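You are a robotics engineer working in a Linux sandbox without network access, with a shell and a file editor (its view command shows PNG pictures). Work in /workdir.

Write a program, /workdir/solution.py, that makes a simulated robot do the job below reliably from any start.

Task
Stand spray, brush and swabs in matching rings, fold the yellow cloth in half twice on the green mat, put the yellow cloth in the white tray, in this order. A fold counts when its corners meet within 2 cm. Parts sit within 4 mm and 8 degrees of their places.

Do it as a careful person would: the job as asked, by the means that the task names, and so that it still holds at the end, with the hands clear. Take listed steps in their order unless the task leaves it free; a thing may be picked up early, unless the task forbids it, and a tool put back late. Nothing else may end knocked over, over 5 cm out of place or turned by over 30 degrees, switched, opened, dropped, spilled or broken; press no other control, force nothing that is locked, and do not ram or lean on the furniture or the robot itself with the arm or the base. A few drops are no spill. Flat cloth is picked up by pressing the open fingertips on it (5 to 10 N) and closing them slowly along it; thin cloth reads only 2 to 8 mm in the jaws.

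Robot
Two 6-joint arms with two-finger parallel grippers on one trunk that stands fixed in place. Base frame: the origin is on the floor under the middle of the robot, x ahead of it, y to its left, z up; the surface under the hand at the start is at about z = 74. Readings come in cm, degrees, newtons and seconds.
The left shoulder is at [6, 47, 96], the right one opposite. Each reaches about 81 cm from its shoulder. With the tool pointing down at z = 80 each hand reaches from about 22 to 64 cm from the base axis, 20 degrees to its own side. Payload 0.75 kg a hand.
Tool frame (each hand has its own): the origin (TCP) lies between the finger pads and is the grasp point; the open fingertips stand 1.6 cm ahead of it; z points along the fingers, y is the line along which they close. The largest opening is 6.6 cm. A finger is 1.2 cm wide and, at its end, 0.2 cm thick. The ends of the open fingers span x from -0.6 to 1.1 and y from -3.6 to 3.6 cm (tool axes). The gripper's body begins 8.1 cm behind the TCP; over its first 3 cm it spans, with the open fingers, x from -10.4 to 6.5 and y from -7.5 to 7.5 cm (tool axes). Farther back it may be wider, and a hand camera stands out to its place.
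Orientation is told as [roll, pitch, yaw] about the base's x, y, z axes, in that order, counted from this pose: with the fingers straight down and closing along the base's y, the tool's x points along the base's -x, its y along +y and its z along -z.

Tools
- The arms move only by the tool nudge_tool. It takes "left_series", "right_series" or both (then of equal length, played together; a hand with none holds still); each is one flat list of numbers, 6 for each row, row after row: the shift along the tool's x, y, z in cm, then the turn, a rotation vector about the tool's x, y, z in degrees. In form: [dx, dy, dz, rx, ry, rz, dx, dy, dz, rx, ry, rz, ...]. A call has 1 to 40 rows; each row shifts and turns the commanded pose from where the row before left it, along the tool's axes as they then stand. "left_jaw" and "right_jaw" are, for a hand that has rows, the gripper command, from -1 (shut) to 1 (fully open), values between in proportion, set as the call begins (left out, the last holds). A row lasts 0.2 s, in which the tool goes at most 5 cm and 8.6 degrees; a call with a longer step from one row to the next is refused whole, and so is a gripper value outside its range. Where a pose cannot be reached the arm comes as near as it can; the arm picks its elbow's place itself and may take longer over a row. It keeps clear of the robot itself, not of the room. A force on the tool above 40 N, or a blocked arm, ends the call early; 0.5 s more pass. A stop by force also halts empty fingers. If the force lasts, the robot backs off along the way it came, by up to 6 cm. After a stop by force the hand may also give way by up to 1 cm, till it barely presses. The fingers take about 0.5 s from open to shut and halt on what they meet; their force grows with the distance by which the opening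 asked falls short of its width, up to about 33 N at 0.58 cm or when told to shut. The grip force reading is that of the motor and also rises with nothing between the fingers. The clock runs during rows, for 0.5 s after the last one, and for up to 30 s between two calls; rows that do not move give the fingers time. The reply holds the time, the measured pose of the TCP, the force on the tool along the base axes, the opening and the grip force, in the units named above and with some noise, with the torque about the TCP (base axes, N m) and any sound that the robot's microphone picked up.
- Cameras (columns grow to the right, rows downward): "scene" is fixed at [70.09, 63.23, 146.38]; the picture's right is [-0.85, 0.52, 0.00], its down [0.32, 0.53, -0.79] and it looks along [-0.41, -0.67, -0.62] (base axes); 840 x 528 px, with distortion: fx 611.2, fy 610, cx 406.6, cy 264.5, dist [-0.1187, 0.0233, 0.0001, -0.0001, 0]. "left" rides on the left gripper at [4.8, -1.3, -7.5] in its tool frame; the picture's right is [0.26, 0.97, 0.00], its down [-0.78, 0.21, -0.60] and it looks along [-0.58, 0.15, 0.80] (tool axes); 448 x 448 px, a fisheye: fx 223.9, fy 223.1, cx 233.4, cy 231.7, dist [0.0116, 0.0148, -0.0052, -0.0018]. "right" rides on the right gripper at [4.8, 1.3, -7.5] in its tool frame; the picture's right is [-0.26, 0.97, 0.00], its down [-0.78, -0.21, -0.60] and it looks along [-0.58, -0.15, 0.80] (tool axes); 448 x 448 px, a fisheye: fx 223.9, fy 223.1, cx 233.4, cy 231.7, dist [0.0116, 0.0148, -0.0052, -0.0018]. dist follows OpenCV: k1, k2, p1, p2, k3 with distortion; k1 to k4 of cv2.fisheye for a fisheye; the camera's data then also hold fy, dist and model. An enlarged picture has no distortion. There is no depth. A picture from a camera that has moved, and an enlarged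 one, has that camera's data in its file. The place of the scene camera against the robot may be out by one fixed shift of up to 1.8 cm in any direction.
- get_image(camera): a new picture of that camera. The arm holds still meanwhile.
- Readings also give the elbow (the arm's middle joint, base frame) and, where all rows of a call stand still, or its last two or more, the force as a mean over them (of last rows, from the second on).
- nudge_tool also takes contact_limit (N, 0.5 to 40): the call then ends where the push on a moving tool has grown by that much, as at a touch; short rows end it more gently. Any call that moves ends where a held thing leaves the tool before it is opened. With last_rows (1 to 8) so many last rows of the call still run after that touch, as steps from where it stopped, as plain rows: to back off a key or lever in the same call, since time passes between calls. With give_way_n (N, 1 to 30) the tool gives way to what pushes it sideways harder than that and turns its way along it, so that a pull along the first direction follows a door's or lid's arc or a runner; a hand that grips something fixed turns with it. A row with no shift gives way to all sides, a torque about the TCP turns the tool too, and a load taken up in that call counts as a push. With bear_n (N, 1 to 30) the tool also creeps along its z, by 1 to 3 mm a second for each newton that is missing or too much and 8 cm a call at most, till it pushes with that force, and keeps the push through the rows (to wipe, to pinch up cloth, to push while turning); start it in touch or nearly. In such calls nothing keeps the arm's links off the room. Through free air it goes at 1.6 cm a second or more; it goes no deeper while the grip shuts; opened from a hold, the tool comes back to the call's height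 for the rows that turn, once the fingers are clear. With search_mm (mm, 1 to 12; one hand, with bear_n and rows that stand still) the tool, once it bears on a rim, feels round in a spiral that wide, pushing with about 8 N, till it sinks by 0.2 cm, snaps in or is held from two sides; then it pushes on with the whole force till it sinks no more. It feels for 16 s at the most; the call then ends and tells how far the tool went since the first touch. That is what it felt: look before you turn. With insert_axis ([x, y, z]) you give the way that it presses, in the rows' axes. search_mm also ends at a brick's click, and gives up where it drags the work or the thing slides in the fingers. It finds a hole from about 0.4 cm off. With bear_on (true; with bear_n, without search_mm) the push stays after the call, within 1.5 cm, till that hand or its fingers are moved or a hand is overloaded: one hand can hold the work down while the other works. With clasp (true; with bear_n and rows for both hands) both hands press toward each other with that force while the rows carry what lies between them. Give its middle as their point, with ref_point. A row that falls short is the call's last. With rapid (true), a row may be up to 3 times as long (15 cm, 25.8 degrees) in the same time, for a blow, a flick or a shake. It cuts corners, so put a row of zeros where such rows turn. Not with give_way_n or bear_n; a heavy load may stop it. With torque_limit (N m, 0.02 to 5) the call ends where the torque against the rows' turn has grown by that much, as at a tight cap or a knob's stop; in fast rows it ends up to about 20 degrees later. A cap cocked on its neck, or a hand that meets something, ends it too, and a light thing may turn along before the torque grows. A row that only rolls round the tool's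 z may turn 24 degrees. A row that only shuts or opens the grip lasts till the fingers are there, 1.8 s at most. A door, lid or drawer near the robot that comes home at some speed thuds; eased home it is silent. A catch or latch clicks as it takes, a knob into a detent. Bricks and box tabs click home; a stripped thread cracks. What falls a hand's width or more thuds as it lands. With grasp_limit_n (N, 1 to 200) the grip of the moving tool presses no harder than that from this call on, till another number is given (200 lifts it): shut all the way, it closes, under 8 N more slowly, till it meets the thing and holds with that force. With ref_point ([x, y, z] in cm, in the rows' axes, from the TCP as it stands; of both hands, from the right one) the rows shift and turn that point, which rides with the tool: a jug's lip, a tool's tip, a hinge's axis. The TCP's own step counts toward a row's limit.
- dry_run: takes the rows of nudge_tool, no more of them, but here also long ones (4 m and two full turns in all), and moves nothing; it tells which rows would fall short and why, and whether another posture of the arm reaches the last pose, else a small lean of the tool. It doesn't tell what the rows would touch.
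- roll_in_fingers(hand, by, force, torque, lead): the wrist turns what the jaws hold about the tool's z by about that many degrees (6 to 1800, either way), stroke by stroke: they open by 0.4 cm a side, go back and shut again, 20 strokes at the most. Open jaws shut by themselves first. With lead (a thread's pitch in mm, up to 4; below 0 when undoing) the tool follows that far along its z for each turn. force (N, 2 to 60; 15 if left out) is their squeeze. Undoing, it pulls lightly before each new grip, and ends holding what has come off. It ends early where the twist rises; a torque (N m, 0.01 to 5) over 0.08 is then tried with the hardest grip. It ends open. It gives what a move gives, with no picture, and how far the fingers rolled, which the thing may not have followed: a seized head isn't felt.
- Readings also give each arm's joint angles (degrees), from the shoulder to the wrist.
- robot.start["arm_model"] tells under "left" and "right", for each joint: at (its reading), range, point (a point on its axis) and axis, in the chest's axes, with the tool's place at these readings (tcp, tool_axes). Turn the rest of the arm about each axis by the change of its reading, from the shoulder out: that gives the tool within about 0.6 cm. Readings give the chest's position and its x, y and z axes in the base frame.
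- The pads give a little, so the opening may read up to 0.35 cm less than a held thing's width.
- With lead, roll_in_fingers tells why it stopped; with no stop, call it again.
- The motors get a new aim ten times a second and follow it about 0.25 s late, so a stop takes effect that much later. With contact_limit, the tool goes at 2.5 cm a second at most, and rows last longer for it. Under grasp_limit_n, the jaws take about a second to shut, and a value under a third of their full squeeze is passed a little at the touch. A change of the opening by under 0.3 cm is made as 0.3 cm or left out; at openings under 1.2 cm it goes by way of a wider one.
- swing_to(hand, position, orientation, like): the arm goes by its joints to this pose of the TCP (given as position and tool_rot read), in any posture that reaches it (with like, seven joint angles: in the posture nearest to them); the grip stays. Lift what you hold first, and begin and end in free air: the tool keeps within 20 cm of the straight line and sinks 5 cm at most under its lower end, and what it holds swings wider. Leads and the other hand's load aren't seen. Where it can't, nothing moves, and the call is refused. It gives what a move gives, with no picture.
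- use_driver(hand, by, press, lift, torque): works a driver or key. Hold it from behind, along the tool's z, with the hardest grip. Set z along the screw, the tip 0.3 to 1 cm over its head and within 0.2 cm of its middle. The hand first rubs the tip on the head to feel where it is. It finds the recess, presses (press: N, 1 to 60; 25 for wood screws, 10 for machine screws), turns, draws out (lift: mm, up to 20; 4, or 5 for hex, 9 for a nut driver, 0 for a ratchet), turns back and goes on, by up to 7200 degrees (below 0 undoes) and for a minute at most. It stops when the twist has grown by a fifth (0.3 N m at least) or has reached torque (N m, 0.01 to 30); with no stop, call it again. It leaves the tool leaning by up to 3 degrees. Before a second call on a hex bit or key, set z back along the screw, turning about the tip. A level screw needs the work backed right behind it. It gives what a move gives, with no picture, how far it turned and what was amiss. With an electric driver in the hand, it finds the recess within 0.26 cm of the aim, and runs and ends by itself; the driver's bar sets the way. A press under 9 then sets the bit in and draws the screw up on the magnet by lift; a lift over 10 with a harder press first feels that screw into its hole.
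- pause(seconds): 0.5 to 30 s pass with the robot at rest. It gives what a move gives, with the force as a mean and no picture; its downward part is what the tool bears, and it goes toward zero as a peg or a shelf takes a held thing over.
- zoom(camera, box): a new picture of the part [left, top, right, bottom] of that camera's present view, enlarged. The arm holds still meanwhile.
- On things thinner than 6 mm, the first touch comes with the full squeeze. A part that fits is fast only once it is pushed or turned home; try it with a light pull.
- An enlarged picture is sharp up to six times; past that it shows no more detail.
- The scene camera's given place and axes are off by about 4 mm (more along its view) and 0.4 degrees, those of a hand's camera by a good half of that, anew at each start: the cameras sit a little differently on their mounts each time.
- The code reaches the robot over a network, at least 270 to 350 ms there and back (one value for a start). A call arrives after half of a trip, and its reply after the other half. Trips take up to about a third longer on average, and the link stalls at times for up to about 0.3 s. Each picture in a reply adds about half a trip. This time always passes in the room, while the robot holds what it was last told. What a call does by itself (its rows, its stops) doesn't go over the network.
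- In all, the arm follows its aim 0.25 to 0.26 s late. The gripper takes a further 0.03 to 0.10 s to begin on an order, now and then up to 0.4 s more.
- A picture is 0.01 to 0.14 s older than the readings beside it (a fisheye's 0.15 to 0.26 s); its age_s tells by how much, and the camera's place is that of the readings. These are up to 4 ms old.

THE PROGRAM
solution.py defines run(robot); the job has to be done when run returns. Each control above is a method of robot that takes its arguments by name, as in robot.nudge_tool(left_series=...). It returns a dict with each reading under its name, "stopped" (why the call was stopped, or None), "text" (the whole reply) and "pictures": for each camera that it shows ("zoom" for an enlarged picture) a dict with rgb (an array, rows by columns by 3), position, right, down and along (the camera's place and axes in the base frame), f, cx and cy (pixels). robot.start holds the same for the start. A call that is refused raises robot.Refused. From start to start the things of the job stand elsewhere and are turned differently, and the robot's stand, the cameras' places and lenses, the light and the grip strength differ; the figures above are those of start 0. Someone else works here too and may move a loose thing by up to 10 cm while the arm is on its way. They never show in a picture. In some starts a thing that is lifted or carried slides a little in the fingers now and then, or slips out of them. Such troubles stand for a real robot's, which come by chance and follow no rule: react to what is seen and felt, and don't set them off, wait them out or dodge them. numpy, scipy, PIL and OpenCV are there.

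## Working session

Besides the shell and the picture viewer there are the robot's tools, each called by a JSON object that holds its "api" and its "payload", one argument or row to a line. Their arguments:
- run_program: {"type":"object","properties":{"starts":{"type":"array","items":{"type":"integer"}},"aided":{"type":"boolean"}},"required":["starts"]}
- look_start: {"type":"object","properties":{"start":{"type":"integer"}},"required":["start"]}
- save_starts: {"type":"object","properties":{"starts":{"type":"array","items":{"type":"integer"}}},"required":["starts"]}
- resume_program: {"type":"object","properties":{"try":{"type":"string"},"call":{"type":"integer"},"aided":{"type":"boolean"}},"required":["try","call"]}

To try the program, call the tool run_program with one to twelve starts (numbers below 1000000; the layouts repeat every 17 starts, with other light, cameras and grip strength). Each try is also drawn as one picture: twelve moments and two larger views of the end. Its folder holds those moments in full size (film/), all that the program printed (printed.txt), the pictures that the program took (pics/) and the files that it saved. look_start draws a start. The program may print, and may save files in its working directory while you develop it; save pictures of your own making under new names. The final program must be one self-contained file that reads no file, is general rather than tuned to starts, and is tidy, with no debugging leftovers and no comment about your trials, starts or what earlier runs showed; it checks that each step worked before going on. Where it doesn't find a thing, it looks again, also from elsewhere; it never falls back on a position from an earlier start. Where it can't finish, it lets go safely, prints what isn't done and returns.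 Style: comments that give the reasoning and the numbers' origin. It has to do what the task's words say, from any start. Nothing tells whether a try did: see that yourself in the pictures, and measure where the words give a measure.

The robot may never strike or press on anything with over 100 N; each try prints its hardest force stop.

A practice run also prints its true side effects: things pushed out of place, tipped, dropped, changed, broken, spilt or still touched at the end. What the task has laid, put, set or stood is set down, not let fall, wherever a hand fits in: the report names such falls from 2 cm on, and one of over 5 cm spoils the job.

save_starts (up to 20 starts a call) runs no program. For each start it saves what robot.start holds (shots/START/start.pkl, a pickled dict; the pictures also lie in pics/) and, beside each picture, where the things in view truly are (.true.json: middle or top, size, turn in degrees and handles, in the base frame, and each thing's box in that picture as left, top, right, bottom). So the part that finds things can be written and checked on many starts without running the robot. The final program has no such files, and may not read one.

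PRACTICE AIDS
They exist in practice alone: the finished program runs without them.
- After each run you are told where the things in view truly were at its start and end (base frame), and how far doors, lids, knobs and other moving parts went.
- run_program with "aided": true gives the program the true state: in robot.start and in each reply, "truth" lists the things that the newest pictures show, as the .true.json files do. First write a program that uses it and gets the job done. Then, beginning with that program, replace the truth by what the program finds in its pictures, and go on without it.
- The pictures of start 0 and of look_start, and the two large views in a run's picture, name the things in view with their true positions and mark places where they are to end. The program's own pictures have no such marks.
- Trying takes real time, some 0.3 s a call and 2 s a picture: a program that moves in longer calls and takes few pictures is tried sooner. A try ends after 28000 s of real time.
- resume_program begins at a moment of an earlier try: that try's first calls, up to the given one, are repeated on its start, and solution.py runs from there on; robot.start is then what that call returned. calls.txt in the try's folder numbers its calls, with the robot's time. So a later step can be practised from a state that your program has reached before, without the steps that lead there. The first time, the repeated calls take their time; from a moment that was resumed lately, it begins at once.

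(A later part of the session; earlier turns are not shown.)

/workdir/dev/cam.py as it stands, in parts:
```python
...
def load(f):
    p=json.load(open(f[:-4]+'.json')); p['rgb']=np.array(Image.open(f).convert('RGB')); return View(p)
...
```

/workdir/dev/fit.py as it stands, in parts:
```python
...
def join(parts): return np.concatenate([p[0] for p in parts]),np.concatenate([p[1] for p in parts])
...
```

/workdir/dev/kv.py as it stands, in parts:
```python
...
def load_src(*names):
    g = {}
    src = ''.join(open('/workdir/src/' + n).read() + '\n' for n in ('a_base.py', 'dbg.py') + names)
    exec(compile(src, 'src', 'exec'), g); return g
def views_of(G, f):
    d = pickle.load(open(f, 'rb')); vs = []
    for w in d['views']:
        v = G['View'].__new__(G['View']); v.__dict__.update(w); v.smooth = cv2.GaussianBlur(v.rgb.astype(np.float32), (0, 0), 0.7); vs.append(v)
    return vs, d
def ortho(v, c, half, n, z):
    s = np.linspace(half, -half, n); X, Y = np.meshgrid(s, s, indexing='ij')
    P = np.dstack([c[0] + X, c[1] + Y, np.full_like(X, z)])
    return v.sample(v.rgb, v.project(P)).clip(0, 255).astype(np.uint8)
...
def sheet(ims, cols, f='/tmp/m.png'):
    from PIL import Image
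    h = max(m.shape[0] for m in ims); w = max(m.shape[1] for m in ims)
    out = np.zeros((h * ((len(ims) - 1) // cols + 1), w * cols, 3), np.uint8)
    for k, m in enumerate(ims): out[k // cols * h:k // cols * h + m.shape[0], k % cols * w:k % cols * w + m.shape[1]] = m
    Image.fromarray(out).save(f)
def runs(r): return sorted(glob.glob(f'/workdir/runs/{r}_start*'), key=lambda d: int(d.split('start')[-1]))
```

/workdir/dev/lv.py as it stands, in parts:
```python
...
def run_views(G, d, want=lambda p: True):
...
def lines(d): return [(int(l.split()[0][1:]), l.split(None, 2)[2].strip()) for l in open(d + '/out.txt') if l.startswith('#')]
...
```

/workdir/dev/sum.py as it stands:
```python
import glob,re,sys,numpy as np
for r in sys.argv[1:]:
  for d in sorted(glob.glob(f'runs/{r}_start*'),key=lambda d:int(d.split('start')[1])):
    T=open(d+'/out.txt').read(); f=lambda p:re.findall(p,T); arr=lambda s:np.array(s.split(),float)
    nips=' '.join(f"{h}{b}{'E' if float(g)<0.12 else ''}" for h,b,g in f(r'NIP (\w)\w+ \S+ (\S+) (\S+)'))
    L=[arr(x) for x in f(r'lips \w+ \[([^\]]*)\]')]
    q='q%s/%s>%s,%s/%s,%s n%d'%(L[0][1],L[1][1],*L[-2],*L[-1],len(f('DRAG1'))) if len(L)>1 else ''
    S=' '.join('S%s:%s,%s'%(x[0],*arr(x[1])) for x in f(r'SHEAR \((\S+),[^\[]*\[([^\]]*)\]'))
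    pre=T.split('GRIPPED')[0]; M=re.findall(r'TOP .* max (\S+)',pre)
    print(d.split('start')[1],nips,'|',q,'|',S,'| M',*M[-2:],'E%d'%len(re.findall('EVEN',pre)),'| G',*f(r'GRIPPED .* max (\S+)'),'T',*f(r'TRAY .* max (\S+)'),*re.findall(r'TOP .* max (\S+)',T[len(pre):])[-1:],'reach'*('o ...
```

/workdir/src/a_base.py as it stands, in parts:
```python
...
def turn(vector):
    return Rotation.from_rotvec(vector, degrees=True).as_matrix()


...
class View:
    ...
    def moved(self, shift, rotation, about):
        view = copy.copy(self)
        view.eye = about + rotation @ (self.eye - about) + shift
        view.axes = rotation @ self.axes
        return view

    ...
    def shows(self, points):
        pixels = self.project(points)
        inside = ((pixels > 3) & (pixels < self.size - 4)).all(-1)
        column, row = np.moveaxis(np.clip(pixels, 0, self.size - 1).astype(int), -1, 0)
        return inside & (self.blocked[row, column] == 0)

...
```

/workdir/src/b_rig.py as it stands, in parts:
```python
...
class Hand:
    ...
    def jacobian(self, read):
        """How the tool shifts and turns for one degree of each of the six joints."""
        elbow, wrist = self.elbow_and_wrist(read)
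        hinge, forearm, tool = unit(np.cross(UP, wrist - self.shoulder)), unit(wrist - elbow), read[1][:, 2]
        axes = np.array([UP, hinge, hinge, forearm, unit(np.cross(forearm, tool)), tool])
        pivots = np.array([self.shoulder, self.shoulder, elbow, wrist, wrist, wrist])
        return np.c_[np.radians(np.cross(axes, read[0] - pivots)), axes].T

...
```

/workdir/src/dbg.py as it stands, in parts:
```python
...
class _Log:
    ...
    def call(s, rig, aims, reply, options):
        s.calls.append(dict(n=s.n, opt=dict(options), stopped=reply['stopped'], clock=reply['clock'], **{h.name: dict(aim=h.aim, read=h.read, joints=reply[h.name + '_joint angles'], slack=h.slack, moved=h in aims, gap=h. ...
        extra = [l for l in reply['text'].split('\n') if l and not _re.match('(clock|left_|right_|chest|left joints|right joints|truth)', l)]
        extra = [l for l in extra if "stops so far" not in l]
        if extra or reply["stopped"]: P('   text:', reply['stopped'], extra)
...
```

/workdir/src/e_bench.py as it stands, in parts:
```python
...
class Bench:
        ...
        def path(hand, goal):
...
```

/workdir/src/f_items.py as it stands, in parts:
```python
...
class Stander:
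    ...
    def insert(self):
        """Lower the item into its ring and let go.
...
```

```bash
cd /workdir; python3 dev/sum.py 064; grep -E "rim|PINCHED|SHEAR|SEE|lips" runs/064_start100022/out.txt | cut -c1-130; grep -E "RESULT|tray" runs/064_start100017/out.txt | tail -7 | cut -c1-170
```

```text
100015 l0.07 r0.02 | q0.0/0.0>0.3,0.1/0.4,0.1 n1 | S1.8:0.0,-0.2 | M 1.1 1.0 E1 | G 1.1 T 0.9 0.9  
100016 l0.01 r-0.01 | q-0.1/0.0>0.2,-0.2/0.4,0.0 n1 | S1.8:0.0,-0.1 | M 1.0 1.1 E1 | G 1.5 T 1.4 1.4  
100017 l0.13 r0.32 | q-0.3/2.5>-0.5,-0.3/-0.5,2.5 n0 | S1.8:0.0,0.0 | M 1.8 2.0 E2 | G 2.0 T 2.0 2.0  
100018 l-0.01 r0.04 | q0.2/4.5>0.3,1.0/-1.1,-0.1 n2 | S1.8:-0.1,0.1 | M 1.6 1.7 E1 | G 1.7 T 1.9 1.9  
100019 l0.11 r0.05 | q-0.2/0.0>0.1,-0.1/0.3,0.6 n1 | S1.8:0.0,0.0 | M 1.0 1.0 E1 | G 1.2 T 1.1 1.1  
100020 l0.05 r0.08 | q0.0/0.1>0.3,0.0/0.4,0.4 n1 | S1.8:0.0,-0.1 | M 1.3 1.1 E1 | G 1.4 T 1.3 1.3  
100021 l-0.02 r-0.03 | q0.0/0.1>0.1,0.0/0.3,0.5 n1 | S1.8:0.0,0.0 | M 1.0 0.9 E1 | G 0.9 T 0.8 0.8  
100022 l-0.02 r-0.09 | q0.0/0.2>0.1,0.1/0.2,0.6 n1 | S1.8:0.0,0.0 S1.8:0.0,0.0 S1.8:0.0,0.0 S1.8:0.0,0.0 | M E0 | G T   the cloth could not be gripped for the second fold
100023 l-0.18 r0.55E r0.62 | q0.0/-2.8>0.1,-0.2/0.1,1.0 n2 | S1.8:0.0,0.0 | M 1.7 1.6 E1 | G 1.6 T 1.5 1.5 reach 
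100024 l0.01 r0.12 | q-0.3/-0.0>0.2,-0.4/0.5,0.8 n1 | S1.8:0.0,0.0 S1.8:0.0,0.0 S1.8:0.0,0.0 | M 1.6 1.2 E1 | G 1.6 T 1.2 1.2  
100025 l-0.18 r-0.04 | q-0.2/0.5>0.1,-0.2/0.2,0.7 n1 | S1.8:0.0,0.0 | M 1.3 1.1 E1 | G 1.2 T 1.4 1.4  
100026 l-0.04 r-0.01 | q-0.3/0.1>-0.0,-0.3/0.2,0.3 n1 | S1.8:0.0,0.0 | M 1.4 1.4 E1 | G 1.6 T 2.2 2.2 reach 
#88 t=146 SEE 1 [33.69 32.46] [44.6   7.46] 5.5
#106 t=194 SEE 2 [17.2  33.39] [37.5   5.21] -1.6
#110 t=198   lips left [-0.8  0. ] [ 0.7  0.2 -0.4 -0.8]
#114 t=202   lips right [-1.   0.2] [0.  0.1 0.7 0.7]
#126 t=221 SEE 2 [16.8 32.8] [37.9   5.51] 0.0
#130 t=225   lips left [0.1 0.1] [-0.1  0.2 -0.1 -0.4]
#134 t=229   lips right [0.2 0.6] [ 0.2  0.1 -0.3 -0.3]
#140 t=238   rim None
#141 t=238 SHEAR (1.8, 2, 35, 4) [0. 0.] [0. 0.] [0.2 0.6]
#145 t=244 SEE 2 [16.8 32.8] [37.9   5.56] 0.0
#149 t=248   lips left [0.1 0.1] [-0.1  0.2  0.  -0.3]
#153 t=252   lips right [0.2 0.6] [ 0.2  0.1 -0.3 -0.4]
#159 t=261   rim None
#160 t=261 SHEAR (1.8, 2, 35, 4) [0. 0.] [0. 0.] [0.2 0.6]
#164 t=266 SEE 2 [16.8 33. ] [37.85  5.61] 0.0
#168 t=270   lips left [0.1 0.1] [-0.1  0.2  0.1 -0.3]
#172 t=274   lips right [0.2 0.6] [ 0.2  0.1 -0.4 -0.4]
#178 t=284   rim None
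#179 t=284 SHEAR (1.8, 2, 35, 4) [0. 0.] [0. 0.] [0.2 0.6]
#183 t=289 SEE 2 [16.8 33. ] [37.85  5.61] 0.0
#187 t=293   lips left [0.1 0.1] [-0.1  0.2  0.1 -0.3]
#191 t=297   lips right [0.2 0.6] [ 0.1  0.1 -0.5 -0.4]
#197 t=306   rim None
#198 t=306 SHEAR (1.8, 2, 35, 4) [0. 0.] [0. 0.] [0.2 0.6]
#193 t=345 RESULT spray 0.13 ([52.0, -18.6, 80.0], 0) ([41.8, -25.0, 75.7], 0)
#195 t=352 tray marks 25 0 0 0.0
#195 t=352 tray 15 [ 51.86 -24.88] 2.7 0.28 hand 0.21 [-6.3 -3.8] ([41.8, -25.0, 75.7], 0)
#195 t=352 RESULT brush 0.2 ([51.9, -25.2, 78.6], 0) ([41.8, -25.0, 75.7], 0)
#197 t=356 tray marks 0 0 0 0.0
#197 t=356 tray 15 [ 51.06 -25.11] 0.2 0.26 hand 0.06 [ 0.2 -5. ] ([41.8, -25.0, 75.7], 0)
#197 t=356 RESULT swabs 0.4 ([52.0, -31.5, 78.4], 0) ([41.8, -25.0, 75.7], 0)
```

```bash
cd /workdir; cat > /tmp/q.py <<'EOF'
import sys; sys.path.insert(0,'/workdir/dev')
from kv import *
G=load_src('b_rig.py','c_mat.py','d_solids.py','e_bench.py','f_items.py','g_cloth.py')
ims=[]
for f in [sorted(glob.glob(f'runs/064_start{s}/keep_*_hover_right.pkl'))[k] for s,k in ((100022,0),(100024,0),(100021,0))]:
    (v,),d=views_of(G,f); m=v.rgb.copy(); m[v.blocked>0]//=2
    ims.append(m); c=np.array([31,-8.]); o=ortho(v,c,10,448,74.5)
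    s=np.linspace(10,-10,448); X,Y=np.meshgrid(s,s,indexing='ij'); Pn=np.dstack([c[0]+X,c[1]+Y,np.full_like(X,74.5)]); o[~v.shows(Pn)]//=2
    ims.append(o)
sheet(ims[0::2]+ims[1::2],3)
EOF
python3 /tmp/q.py; grep -E "rim|locate right" runs/064_start100024/out.txt | tail -12 | cut -c1-120; sed -n '/^#13[4-9]/p;/^#140/p' runs/064_start100022/out.txt | cut -c1-140
```

```text
#186 t=294 locate right [0.05 0.36 0.05] [-0.12 -0.31  0.17] 148
#194 t=304 locate right [ 0.28 -0.23 -0.08] [-0.92  0.04 -0.49] 196
#194 t=304   rim [0.74 0.25]
#228 t=356 locate right [-0.33 -0.12  0.8 ] [1.04 0.32 0.3 ] 158
#232 t=363 locate right [-0.01  0.09  0.05] [ 0.53 -0.04  0.34] 70
#235 t=372 locate right [ 0.04 -0.14  0.13] [-1.16 -0.44 -0.38] 112
#235 t=372   rim [-0.02  0.25]
#253 t=407 locate right [0.11 0.4  0.17] [ 0.73 -0.63 -0.02] 170
#256 t=411 locate right [-0.01  0.02 -0.01] [-0.28  0.03  0.29] 150
#260 t=416 locate right [ 0.07 -0.2  -0.05] [-0.55 -0.52 -1.  ] 99
#262 t=422 locate right [ 0.   -0.07 -0.09] [-0.59  0.71 -0.55] 53
#264 t=428 locate right [ 0.   -0.12 -0.18] [-1.38  0.6  -0.4 ] 39
#134 t=229   lips right [0.2 0.6] [ 0.2  0.1 -0.3 -0.3]
#136 t=233 locate left [ 0.   -0.02 -0.  ] [ 0.01 -0.02 -0.02] 150
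#140 t=238 locate right [-0.03  0.   -0.1 ] [-0.42  0.97  0.14] 15
#140 t=238   rim None
```

View /tmp/m.png

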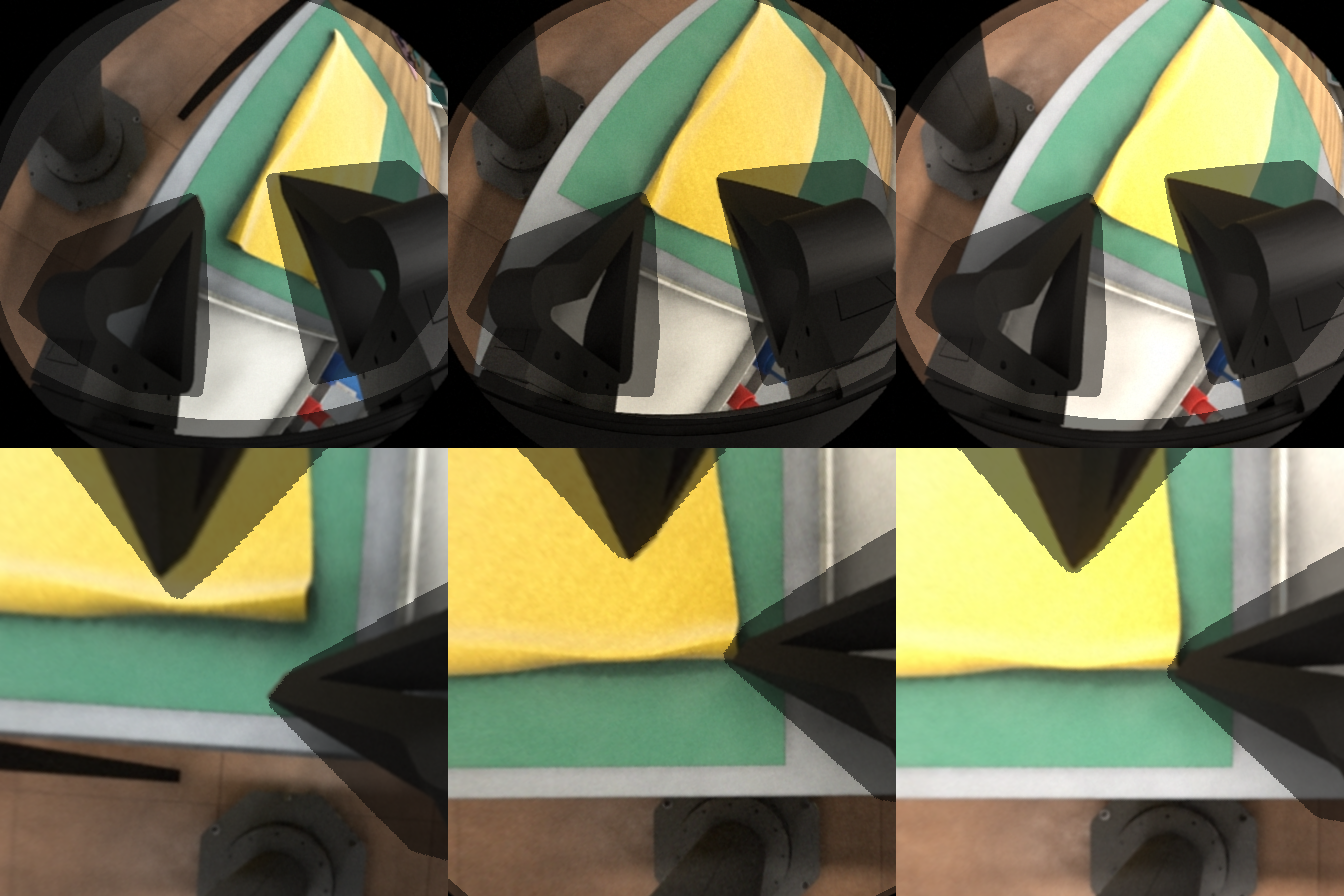

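```bash
cd /workdir; cat > /tmp/q.py <<'EOF'
import sys; sys.path.insert(0,'/workdir/dev')
from kv import *
from scipy.spatial.transform import Rotation as R
np.set_printoptions(precision=1,suppress=True,linewidth=200)
for s,lo,hi in ((100022,128,141),(100021,133,141)):
    L=pickle.load(open(f'runs/064_start{s}/log.pkl','rb'))
    for c in L['calls']:
        if lo<=c['n']<=hi and c['right']['moved']: r=c['right']; print(s,c['n'],r['read'][0],r['aim'][0]-r['read'][0],np.array(r['joints']),r['F'],c['stopped'])
    for p in L['pics']:
        if lo<=p['n']<=hi and p['cam']=='right': print('  pic',p['n'],p['off'][0],R.from_matrix(p['off'][1]).as_rotvec(degrees=True),p['pose'][0])
EOF
python3 /tmp/q.py; grep -E "rim|SHEAR|PINCHED" runs/064_start100024/out.txt | cut -c1-120;  grep -E "locate right" runs/064_start100022/out.txt | cut -c1-120 | tail -18
```

```text
100022 131 [ 49.7 -16.   91.4] [ 0.3 -0.1 -0.4] [32.8 39.5  0.  58.3  6.8 81.9 33.9] [-4.8, -2.3, -0.3] None
100022 139 [ 29.  -11.3  81.4] [-0.  -0.  -0.3] [ 48.3  19.5   0.  131.7 117.5  21.8 -20.8] [0.8, 1.3, 2.3] None
  pic 132 [ 0.8  0.3 -0.4] [-4.8 -3.8  1.8] [ 50.5 -15.8  91. ]
  pic 133 [ 0.6  0.2 -0.5] [-5.6 -2.9  2.5] [ 50.4 -15.9  90.9]
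  pic 140 [ 0.6  0.2 -0.5] [-5.6 -2.9  2.5] [ 29.7 -11.1  80.9]
100021 140 [ 31.1 -11.2  80.8] [-0.4 -0.3 -0.4] [ 45.4  22.    0.  124.9  88.1  21.4  -1.2] [1.3, 0.2, 2.2] None
  pic 133 [-0.   0.4  0.1] [ 1.7 -1.1 -2.2] [ 51.3 -15.9  90.9]
  pic 134 [-0.   0.3  0.1] [ 1.4 -1.3 -2.1] [ 51.3 -16.   90.9]
  pic 141 [-0.   0.3  0.1] [ 1.4 -1.3 -2.1] [ 31.  -10.9  80.9]
#139 t=233   rim [ 0.05 -0.05]
#147 t=246 PINCHED -20 0.0 d 2.5
#148 t=246 SHEAR (1.8, 2, 35, 4) [0. 0.] [0. 0.] [0.5 0.8]
#166 t=268   rim [-0.01  0.2 ]
#175 t=282 PINCHED -20 0.0 d 2.3
#176 t=282 SHEAR (1.8, 2, 35, 4) [0. 0.] [0. 0.] [0.4 0.8]
#194 t=304   rim [0.74 0.25]
#203 t=318 PINCHED -20 0.2 d 2.4
#204 t=318 SHEAR (1.8, 2, 35, 4) [0. 0.] [0. 0.] [0.5 0.8]
#235 t=372   rim [-0.02  0.25]
#244 t=386 PINCHED 0 0.34 d 1.6
#84 t=141 locate right [-0.   -0.01 -0.01] [-0.11 -1.28  0.81] 38
#87 t=146 locate right [ 0.52 -0.16 -0.06] [-0.31 -4.29 -3.15] 150
#91 t=153 locate right [-0.03  0.08  0.15] [-0.08  0.18  0.38] 335
#105 t=194 locate right [-0.05 -0.12  0.13] [-0.12 -0.24 -1.29] 142
#112 t=202 locate right [-0.12 -0.14 -0.13] [-0.82  0.89  0.93] 125
#117 t=208 locate right [0.07 0.02 0.14] [ 0.95 -0.78  1.48] 140
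#125 t=221 locate right [-0.04  0.07 -0.06] [ 0.02 -0.26 -2.38] 140
#132 t=229 locate right [-0.11 -0.11 -0.11] [-0.82  0.89  0.65] 125
#140 t=238 locate right [-0.03  0.   -0.1 ] [-0.42  0.97  0.14] 15
#144 t=244 locate right [0.06 0.09 0.11] [ 0.84 -0.96 -0.67] 136
#151 t=252 locate right [-0.11 -0.1  -0.11] [-0.79  0.84  0.68] 125
#159 t=261 locate right [-0.04  0.   -0.11] [-0.44  1.08  0.15] 15
#163 t=266 locate right [0.07 0.07 0.07] [ 0.79 -0.91 -0.64] 137
#170 t=274 locate right [-0.11 -0.1  -0.11] [-0.77  0.84  0.6 ] 124
#178 t=284 locate right [-0.04  0.   -0.11] [-0.4   1.1   0.14] 17
#182 t=289 locate right [0.07 0.08 0.08] [ 0.78 -0.96 -0.6 ] 138
#189 t=297 locate right [-0.11 -0.09 -0.11] [-0.75  0.85  0.55] 124
#197 t=306 locate right [-0.04  0.   -0.11] [-0.55  1.11  0.19] 15
```

```bash
cd /workdir; for d in runs/064_start*; do echo -n "${d##*start} "; grep -E "PINCHED" $d/out.txt | cut -d' ' -f4- | tr '\n' '|'; echo; done; sed -n '/^#13[6-9]/p;/^#14[0-8]/p' runs/064_start100024/out.txt | cut -c1-140; cat > /tmp/q.py <<'EOF'
import sys; sys.path.insert(0,'/workdir/dev')
from kv import *; from lv import *
from scipy.spatial.transform import Rotation as R
G=load_src('b_rig.py','c_mat.py'); turn=G['turn']; tv=G['turn_vector']
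d='runs/064_start100022'; l=[l for n,l in lines(d) if l.startswith('mat ')][0]; mat=G['Mat'](vec(l),float(l.split(']')[1].split()[0]))
(v,p),=run_views(G,d,lambda p:p['n']==140); about=p['pose'][0]
for t in [(0,0,0),(6,0,0),(-6,0,0),(0,6,0),(0,-6,0),(6,6,0),(6,-6,0),(-6,6,0),(-6,-6,0)]:
  for sp in ((.4,1.5),(1,5)):
    s,r,c=G['register'](v.moved(np.zeros(3),turn(t),about),mat,about,sp); print(t,sp,s,tv(r@turn(t)),c)
EOF
python3 /tmp/q.py
```

```text
100015 -20 0.23 d 2.2|0 0.3 d 1.5|
100016 -18 0.23 d 2.0|0 0.4 d 1.5|
100017 -24 0.38 d 2.4|0 0.35 d 1.2|
100018 -26 0.22 d 1.9|0 0.22 d 1.5|
100019 -24 0.2 d 2.3|0 0.2 d 1.4|
100020 -22 0.23 d 2.2|0 0.34 d 1.5|
100021 -20 0.2 d 2.4|0 0.18 d 1.4|
100022 
100023 -20 0.22 d 2.3|0 0.33 d 1.4|
100024 -20 0.0 d 2.5|-20 0.0 d 2.3|-20 0.2 d 2.4|0 0.34 d 1.6|
100025 -20 0.18 d 2.4|0 0.23 d 1.6|
100026 -16 0.2 d 2.0|0 0.86 d 1.5|
#139 t=233 locate right [ 0.33 -0.28 -0.1 ] [-0.72  0.11 -0.55] 196
#139 t=233   rim [ 0.05 -0.05]
#141 t=238   touch right -20 [0.3  0.68 0.9 ] [-0.2, -1.3, 8.5]
#147 t=246 PINCHED -20 0.0 d 2.5
#148 t=246 SHEAR (1.8, 2, 35, 4) [0. 0.] [0. 0.] [0.5 0.8]
(0, 0, 0) (0.4, 1.5) [-0.03  0.   -0.1 ] [-0.42  0.96  0.14] 15
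(0, 0, 0) (1, 5) [-2.44  0.72 -0.33] [2.2  0.57 4.14] 176
(6, 0, 0) (0.4, 1.5) [0.   0.27 0.01] [6.43 0.09 3.96] 63
(6, 0, 0) (1, 5) [-2.41  0.67 -0.33] [2.53 0.8  4.2 ] 176
(-6, 0, 0) (0.4, 1.5) [0.04 0.   0.13] [-5.04 -1.27 -0.39] 8
(-6, 0, 0) (1, 5) [-2.46  0.76 -0.3 ] [1.91 0.39 4.09] 176
(0, 6, 0) (0.4, 1.5) [ 0.    0.88 -0.06] [1.28 6.22 3.58] 63
(0, 6, 0) (1, 5) [-1.62  1.01 -0.24] [-0.07  8.36  3.54] 161
(0, -6, 0) (0.4, 1.5) [0. 0. 0.] [ 0. -6.  0.] 0
(0, -6, 0) (1, 5) [-2.42  0.73 -0.62] [2.02 0.07 4.13] 176
(6, 6, 0) (0.4, 1.5) [0.03 0.28 0.08] [6.5  5.39 3.82] 76
(6, 6, 0) (1, 5) [-2.41  0.62  0.04] [3.02 1.6  4.26] 176
(6, -6, 0) (0.4, 1.5) [0.   0.22 0.01] [ 6.58 -5.93  4.1 ] 63
(6, -6, 0) (1, 5) [0.   0.18 0.01] [ 6.75 -5.95  4.22] 63
(-6, 6, 0) (0.4, 1.5) [-0.   -0.01 -0.01] [-6.15  6.09 -0.04] 0
(-6, 6, 0) (1, 5) [-1.49  1.32 -0.29] [-2.65  9.59  3.13] 161
(-6, -6, 0) (0.4, 1.5) [0. 0. 0.] [-6. -6.  0.] 0
(-6, -6, 0) (1, 5) [-2.44  0.77 -0.59] [ 1.75 -0.09  4.08] 176
```

```bash
cd /workdir; ls shots | head -3; cat > dev/j1.py <<'EOF'
# re-register all locate pictures with a wide prior; store the measured error per posture
import sys; sys.path.insert(0,'/workdir/dev')
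from kv import *; from lv import *
G=load_src('b_rig.py','c_mat.py'); turn=G['turn']; tv=G['turn_vector']
out={}
for d in runs(sys.argv[1]):
    L=lines(d); l=[l for n,l in L if l.startswith('mat ')][0]; mat=G['Mat'](vec(l),float(l.split(']')[1].split()[0])); n0=[n for n,l in L if l.startswith('mat ')][0]
    loc={n:l for n,l in L if l.startswith('locate') and n>n0}; calls=pickle.load(open(d+'/log.pkl','rb'))['calls']; rows=[]
    for v,p in run_views(G,d,lambda p:p['n'] in loc):
        about=p['pose'][0]; s,r,c=G['register'](v,mat,about,(1.0,4)); h=p['cam']; call=[c_ for c_ in calls if c_['n']<p['n']][-1][h]
        rows.append(dict(n=p['n'],hand=h,count=c,shift=p['off'][0]+s,rot=tv(r@p['off'][1]),step=np.r_[s,tv(r)],read=call['read'],joints=call['joints'],old=int(loc[p['n']].split()[-1])))
    out[int(d.split('start')[1])]=rows
pickle.dump(out,open('/tmp/j1.pkl','wb'))
for s in (100022,100017):
  for r in out[s]:
    if r['hand']=='right': print(s,r['n'],r['old'],r['count'],r['shift'].round(1),r['rot'].round(1),np.round(r['joints']).astype(int))
EOF
python3 dev/j1.py 064
```

```text
0
1
10
100022 8 86 109 [ 0.3  0.3 -0.6] [-4.5 -2.3  4.6] [ 22   8   0 109   8  42  -3]
100022 32 118 118 [ 0.4  0.5 -0.4] [-4.  -2.1  6. ] [ 29   6   0 130  18  14 -14]
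100022 34 55 55 [ 0.4  0.4 -0.4] [-4.8 -1.9  4.7] [ 20  14   0 100   4  42   2]
100022 58 54 54 [ 0.4  0.5 -0.5] [-4.4 -2.3  5.5] [ 24   1   0 136   9  12  -3]
100022 60 55 55 [ 0.4  0.4 -0.7] [-4.4 -2.1  4.2] [20 15  0 97  3 45  4]
100022 84 38 38 [ 0.4  0.5 -0.6] [-4.4 -1.   6.9] [ 18  -3   0 143   2   9   5]
100022 87 150 172 [ 0.6  0.3 -0.3] [-4.3 -4.7  2.7] [52 26  0 74  1 76 58]
100022 91 335 335 [ 0.9  0.5 -0.5] [-4.8 -3.5  3.1] [ 42  49   0  55   6  75 -54]
100022 105 142 142 [ 0.8  0.3 -0.4] [-5.  -3.7  1.8] [46 37  0 56  6 86 49]
100022 112 125 125 [ 0.7  0.1 -0.5] [-5.4 -2.6  2.8] [32 38  0 62  6 80 33]
100022 117 140 140 [ 0.8  0.2 -0.4] [-4.5 -3.6  4.2] [45 43  0 73  7 62 -3]
100022 125 140 141 [ 0.8  0.3 -0.4] [-4.9 -3.8  1.7] [46 38  0 55  6 86 50]
100022 132 125 125 [ 0.6  0.1 -0.5] [-5.5 -2.9  2.5] [33 40  0 58  7 82 34]
100022 140 15 176 [-1.8  0.9 -0.9] [-3.4 -2.7  6.6] [ 48  20   0 132 118  22 -21]
100022 144 136 136 [ 0.7  0.3 -0.4] [-4.8 -3.9  1.8] [46 37  0 56  6 85 48]
100022 151 125 125 [ 0.6  0.1 -0.5] [-5.4 -3.   2.5] [33 40  0 58  6 83 34]
100022 159 15 181 [-1.8  0.9 -0.8] [-3.4 -2.6  6.6] [ 48  20   0 131 118  22 -21]
100022 163 137 137 [ 0.7  0.3 -0.5] [-4.8 -4.   1.8] [46 37  0 56  6 85 47]
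100022 170 124 124 [ 0.6  0.1 -0.6] [-5.4 -3.   2.5] [33 41  0 57  6 83 34]
100022 178 17 182 [-1.8  0.9 -0.9] [-3.4 -2.7  6.6] [ 48  19   0 131 117  21 -20]
100022 182 138 138 [ 0.6  0.2 -0.5] [-4.8 -4.1  1.8] [46 38  0 55  6 85 48]
100022 189 124 124 [ 0.5  0.1 -0.6] [-5.4 -3.2  2.4] [33 41  0 56  6 83 34]
100022 197 15 179 [-1.8  0.9 -0.9] [-3.4 -2.7  6.6] [ 48  20   0 131 116  22 -20]
100017 8 72 85 [ 0.  -0.7  0.6] [ 2.   1.9 -1.9] [ 24  14   0 103  -7  35   5]
100017 32 13 23 [-0.  -0.9 -0. ] [ 1.5  0.9 -1.3] [ 35   8   0 129 -19  13  19]
100017 34 77 78 [-0.2 -0.6  0.1] [ 3.1  2.  -1.7] [24 16  0 98 -2 40  2]
100017 58 0 0 [-0.2 -0.4  0.4] [ 3.   2.  -1.8] [ 28   3   0 137 -20  11  18]
100017 60 69 72 [-0.3 -0.6  0.2] [ 3.   1.9 -1.8] [ 24  15   0 101  -1  38  -1]
100017 84 0 0 [-0.2 -0.4  0.5] [ 3.1  1.9 -1.8] [ 22  -1   0 142 -22  10  21]
100017 87 215 215 [-0.4 -0.2  0.5] [ 2.3  3.6 -0.8] [54 33  0 65 -4 83 53]
100017 91 300 300 [-0.5 -0.7  0.5] [ 3.   3.1 -0.8] [ 42  58   0  40  -4  81 -52]
100017 104 162 162 [-0.2 -0.2  0.6] [ 2.5  3.8 -0.2] [49 43  0 47 -4 90 48]
100017 111 150 150 [-0.3 -0.3  0.5] [ 3.6  3.3 -0.7] [35 41  0 58 -4 80 36]
100017 119 115 219 [ 1.  -0.2  0.7] [ 3.3  0.7 -3.4] [ 45  22   0 125  89  22  -4]
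100017 161 225 225 [-0.3 -0.3  0.6] [ 2.7  3.6 -0.1] [49 44  0 45 -3 94 45]
100017 165 66 70 [-0.4 -0.7  0.3] [ 2.8  1.9 -1.9] [ 24  14   0 101  -7  38   6]
100017 168 84 84 [-0.2 -0.9  0.7] [ 2.8  0.6 -2.2] [51 48  0 71 39 36 19]
100017 186 173 173 [-0.2 -0.   0.5] [ 3.5  3.3 -1.5] [36 13  0 98 -3 70 35]
100017 189 146 146 [-0.2 -0.4  0.6] [ 3.2  3.6 -0.2] [40 50  0 41 -5 84 38]
100017 193 16 72 [-0.  -1.3  0. ] [ 0.8  1.  -3.9] [ 35   7   0 132 -27  11  27]
100017 195 0 40 [-0.2 -0.8  0. ] [-0.9  3.5 -0.4] [ 29   3   0 138 -34   9  34]
100017 197 0 25 [-0.2 -0.7  0. ] [-1.3  3.3 -0.3] [ 23  -1   0 143 -43   8  44]
```

```bash
cd /workdir; cat > dev/j2.py <<'EOF'
import pickle, numpy as np
from scipy.spatial.transform import Rotation as R
np.set_printoptions(precision=1,suppress=True,linewidth=200)
S=pickle.load(open('shots/0/start.pkl','rb')); M=S['arm_model']
def jac(h,q,tcp):
    m=M[h]; Rm=np.eye(3); t=np.zeros(3); ax=[];pv=[]
    for k in range(7):
        a=Rm@np.array(m['axis'][k]); p=Rm@np.array(m['point'][k])+t; ax.append(a); pv.append(p+S['chest position'])
        r=R.from_rotvec(a*(q[k]-m['at'][k]),degrees=True).as_matrix(); t=p+r@(t-p); Rm=r@Rm
    ax=np.array(ax); pv=np.array(pv); return np.c_[np.radians(np.cross(ax,tcp-pv)),ax].T
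D=pickle.load(open('/tmp/j1.pkl','rb'))
W=np.array([4,4,4,1,1,1.])
for s,rows in D.items():
  for h in ('right',):
    rs=[r for r in rows if r['hand']==h and r['count']>100]
    Y=np.array([np.r_[r['shift'],r['rot']] for r in rs])
    res=[]
    for mode in (0,1,2):
        A=[]
        for r in rs:
            J=jac(h,r['joints'],r['read'][0]); C=np.eye(6); T=np.kron(np.eye(2),r['read'][1])
            A.append([C,np.c_[J,C[:,:3]],np.c_[J,C[:,:3],T]][mode])
        A=np.array(A); sig=[np.full(6,10.),np.r_[[4]*7,[1]*3],np.r_[[4]*7,[1]*3,[.3]*6]][mode]
        Aw=(A*W[:,None]).reshape(-1,A.shape[2]); x=np.linalg.solve(Aw.T@Aw+np.diag(sig**-2.)*.25,Aw.T@(Y*W).ravel())
        e=Y-A@x; res.append('%.2f %.2f / %.1f'%(np.linalg.norm(e[:,:3],axis=1).mean(),np.linalg.norm(e[:,:3],axis=1).max(),np.linalg.norm(e[:,3:],axis=1).mean()))
        if mode==1: x1=x
    print(s,h[0],len(rs),' | '.join(res),x1)
EOF
python3 dev/j2.py
```

```text
100015 r 15 0.41 0.95 / 1.2 | 0.30 0.57 / 0.6 | 0.28 0.53 / 0.6 [-0.6 -0.2  0.  -0.1  3.3 -0.6  0.6  0.  -0.5 -0.1]
100016 r 13 0.22 0.37 / 0.5 | 0.18 0.36 / 0.4 | 0.17 0.30 / 0.3 [ 0.3 -0.1  0.   0.1 -0.7 -0.7 -2.3 -0.1  0.1 -0. ]
100017 r 8 0.36 1.17 / 1.1 | 0.17 0.34 / 0.4 | 0.14 0.29 / 0.4 [-1.5  0.1  0.  -0.7  4.5  0.9 -1.5 -0.2 -0.3  0.4]
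100018 r 15 0.15 0.25 / 0.4 | 0.14 0.27 / 0.3 | 0.12 0.20 / 0.3 [-0.2  0.   0.   0.1  0.2  0.4 -1.7  0.4  0.3  0. ]
100019 r 12 0.26 0.66 / 0.8 | 0.19 0.40 / 0.7 | 0.17 0.32 / 0.6 [-0.7  0.5  0.  -0.4  3.  -0.2  0.8  0.2 -0.6  0.3]
100020 r 13 0.36 0.72 / 0.7 | 0.28 0.55 / 0.5 | 0.28 0.51 / 0.5 [ 0.3 -0.3  0.   0.4 -1.5  1.  -1.1  0.3 -0.  -0.2]
100021 r 15 0.14 0.38 / 0.5 | 0.17 0.40 / 0.3 | 0.14 0.33 / 0.3 [-0.2 -0.6  0.  -0.1  0.3 -1.3  2.  -0.5  0.  -0.6]
100022 r 19 0.85 2.02 / 2.0 | 0.24 0.90 / 0.6 | 0.14 0.61 / 0.5 [ 1.7  0.1  0.   0.5 -6.3 -0.5  0.1  0.4  0.7  0.1]
100023 r 16 0.34 0.92 / 0.6 | 0.28 0.44 / 0.4 | 0.19 0.34 / 0.3 [-0.8 -0.3  0.   0.4  0.1  1.9 -0.  -0.2  0.8  0.2]
100024 r 19 0.21 0.38 / 0.3 | 0.16 0.35 / 0.2 | 0.14 0.22 / 0.2 [ 0.1 -0.3  0.   0.   0.6 -0.4  0.9  0.1 -0.2 -0.1]
100025 r 14 0.44 0.92 / 1.0 | 0.36 0.71 / 0.7 | 0.33 0.68 / 0.7 [ 0.7 -0.1  0.   0.2 -2.7 -1.6  0.8 -0.2  0.4 -0.2]
100026 r 18 0.18 0.36 / 1.1 | 0.12 0.28 / 0.3 | 0.11 0.28 / 0.3 [-0.2  0.2  0.   0.  -1.   0.3  3.2 -0.5  0.4  0.2]
```

```bash
cd /workdir; cat > dev/j3.py <<'EOF'
import sys; sys.path.insert(0,'/workdir/dev')
from kv import *
G=load_src('b_rig.py'); S=pickle.load(open('shots/0/start.pkl','rb')); H={h:G['Hand'](h,S) for h in ('left','right')}
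D=pickle.load(open('/tmp/j1.pkl','rb')); W=np.array([4,4,4,1.5,1.5,1.5]); N=np.linalg.norm
def ev(sig,keep,verbose=False):
  E=[]
  for s,rows in D.items():
    for h in H:
      A=[];Y=[];x=np.zeros(9);rest=np.zeros(6)
      for r in rows:
        if r['hand']!=h or r['count']<80: continue
        a=np.c_[H[h].jacobian(r['read']),np.eye(6)[:,:3]]; y=np.r_[r['shift'],r['rot']]
        if A: e=y-a@x-keep*rest; E.append([N(e[:3]),N(e[3:]),abs(r['joints'][4])>30,s,r['n']])
        A.append(a*W[:,None]);Y.append(y*W); Aw=np.concatenate(A); x=np.linalg.solve(Aw.T@Aw+np.diag(np.array(sig,float)**-2),Aw.T@np.concatenate(Y)); rest=y-a@x
  E=np.array(E); u=E[:,2]>0
  return 'typ %.2f %.2f / %.2f %.2f   odd %.2f %.2f / %.2f %.2f'%tuple(f(E[m,k]) for m in (~u,u) for k in (0,1) for f in (np.mean,np.max))
print('const',ev([1e-3]*9,1))
for sig in ([1,.5,.5,3,2,3,.5,.5,.5],[1,1,1,3,3,3,.5,.5,.5],[2,2,2,4,4,4,1,1,1],[1,1e-3,1e-3,3,1e-3,3,1,1,1]):
  for keep in (0,.5,1): print(sig,keep,ev(sig,keep))
EOF
python3 dev/j3.py
```

```text
const typ 0.26 2.61 / 0.85 5.23   odd 0.80 2.58 / 2.34 4.63
[1, 0.5, 0.5, 3, 2, 3, 0.5, 0.5, 0.5] 0 typ 0.20 0.89 / 0.41 3.74   odd 0.36 1.14 / 0.81 2.09
[1, 0.5, 0.5, 3, 2, 3, 0.5, 0.5, 0.5] 0.5 typ 0.20 0.94 / 0.39 4.11   odd 0.38 1.19 / 0.84 2.02
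[1, 0.5, 0.5, 3, 2, 3, 0.5, 0.5, 0.5] 1 typ 0.23 1.18 / 0.44 4.49   odd 0.42 1.24 / 0.91 1.95
[1, 1, 1, 3, 3, 3, 0.5, 0.5, 0.5] 0 typ 0.20 0.91 / 0.41 3.76   odd 0.36 1.15 / 0.80 2.11
[1, 1, 1, 3, 3, 3, 0.5, 0.5, 0.5] 0.5 typ 0.20 0.95 / 0.39 4.13   odd 0.39 1.20 / 0.84 2.03
[1, 1, 1, 3, 3, 3, 0.5, 0.5, 0.5] 1 typ 0.24 1.14 / 0.44 4.50   odd 0.43 1.26 / 0.90 1.96
[2, 2, 2, 4, 4, 4, 1, 1, 1] 0 typ 0.20 0.93 / 0.39 4.01   odd 0.37 1.16 / 0.78 2.09
[2, 2, 2, 4, 4, 4, 1, 1, 1] 0.5 typ 0.20 0.97 / 0.39 4.23   odd 0.39 1.22 / 0.82 2.02
[2, 2, 2, 4, 4, 4, 1, 1, 1] 1 typ 0.23 1.17 / 0.44 4.45   odd 0.42 1.28 / 0.89 1.96
[1, 0.001, 0.001, 3, 0.001, 3, 1, 1, 1] 0 typ 0.20 0.84 / 1.08 3.83   odd 0.46 1.14 / 1.28 2.54
[1, 0.001, 0.001, 3, 0.001, 3, 1, 1, 1] 0.5 typ 0.20 0.85 / 0.69 4.19   odd 0.47 1.16 / 1.21 2.68
[1, 0.001, 0.001, 3, 0.001, 3, 1, 1, 1] 1 typ 0.24 1.13 / 0.53 4.56   odd 0.51 1.17 / 1.36 3.42
```

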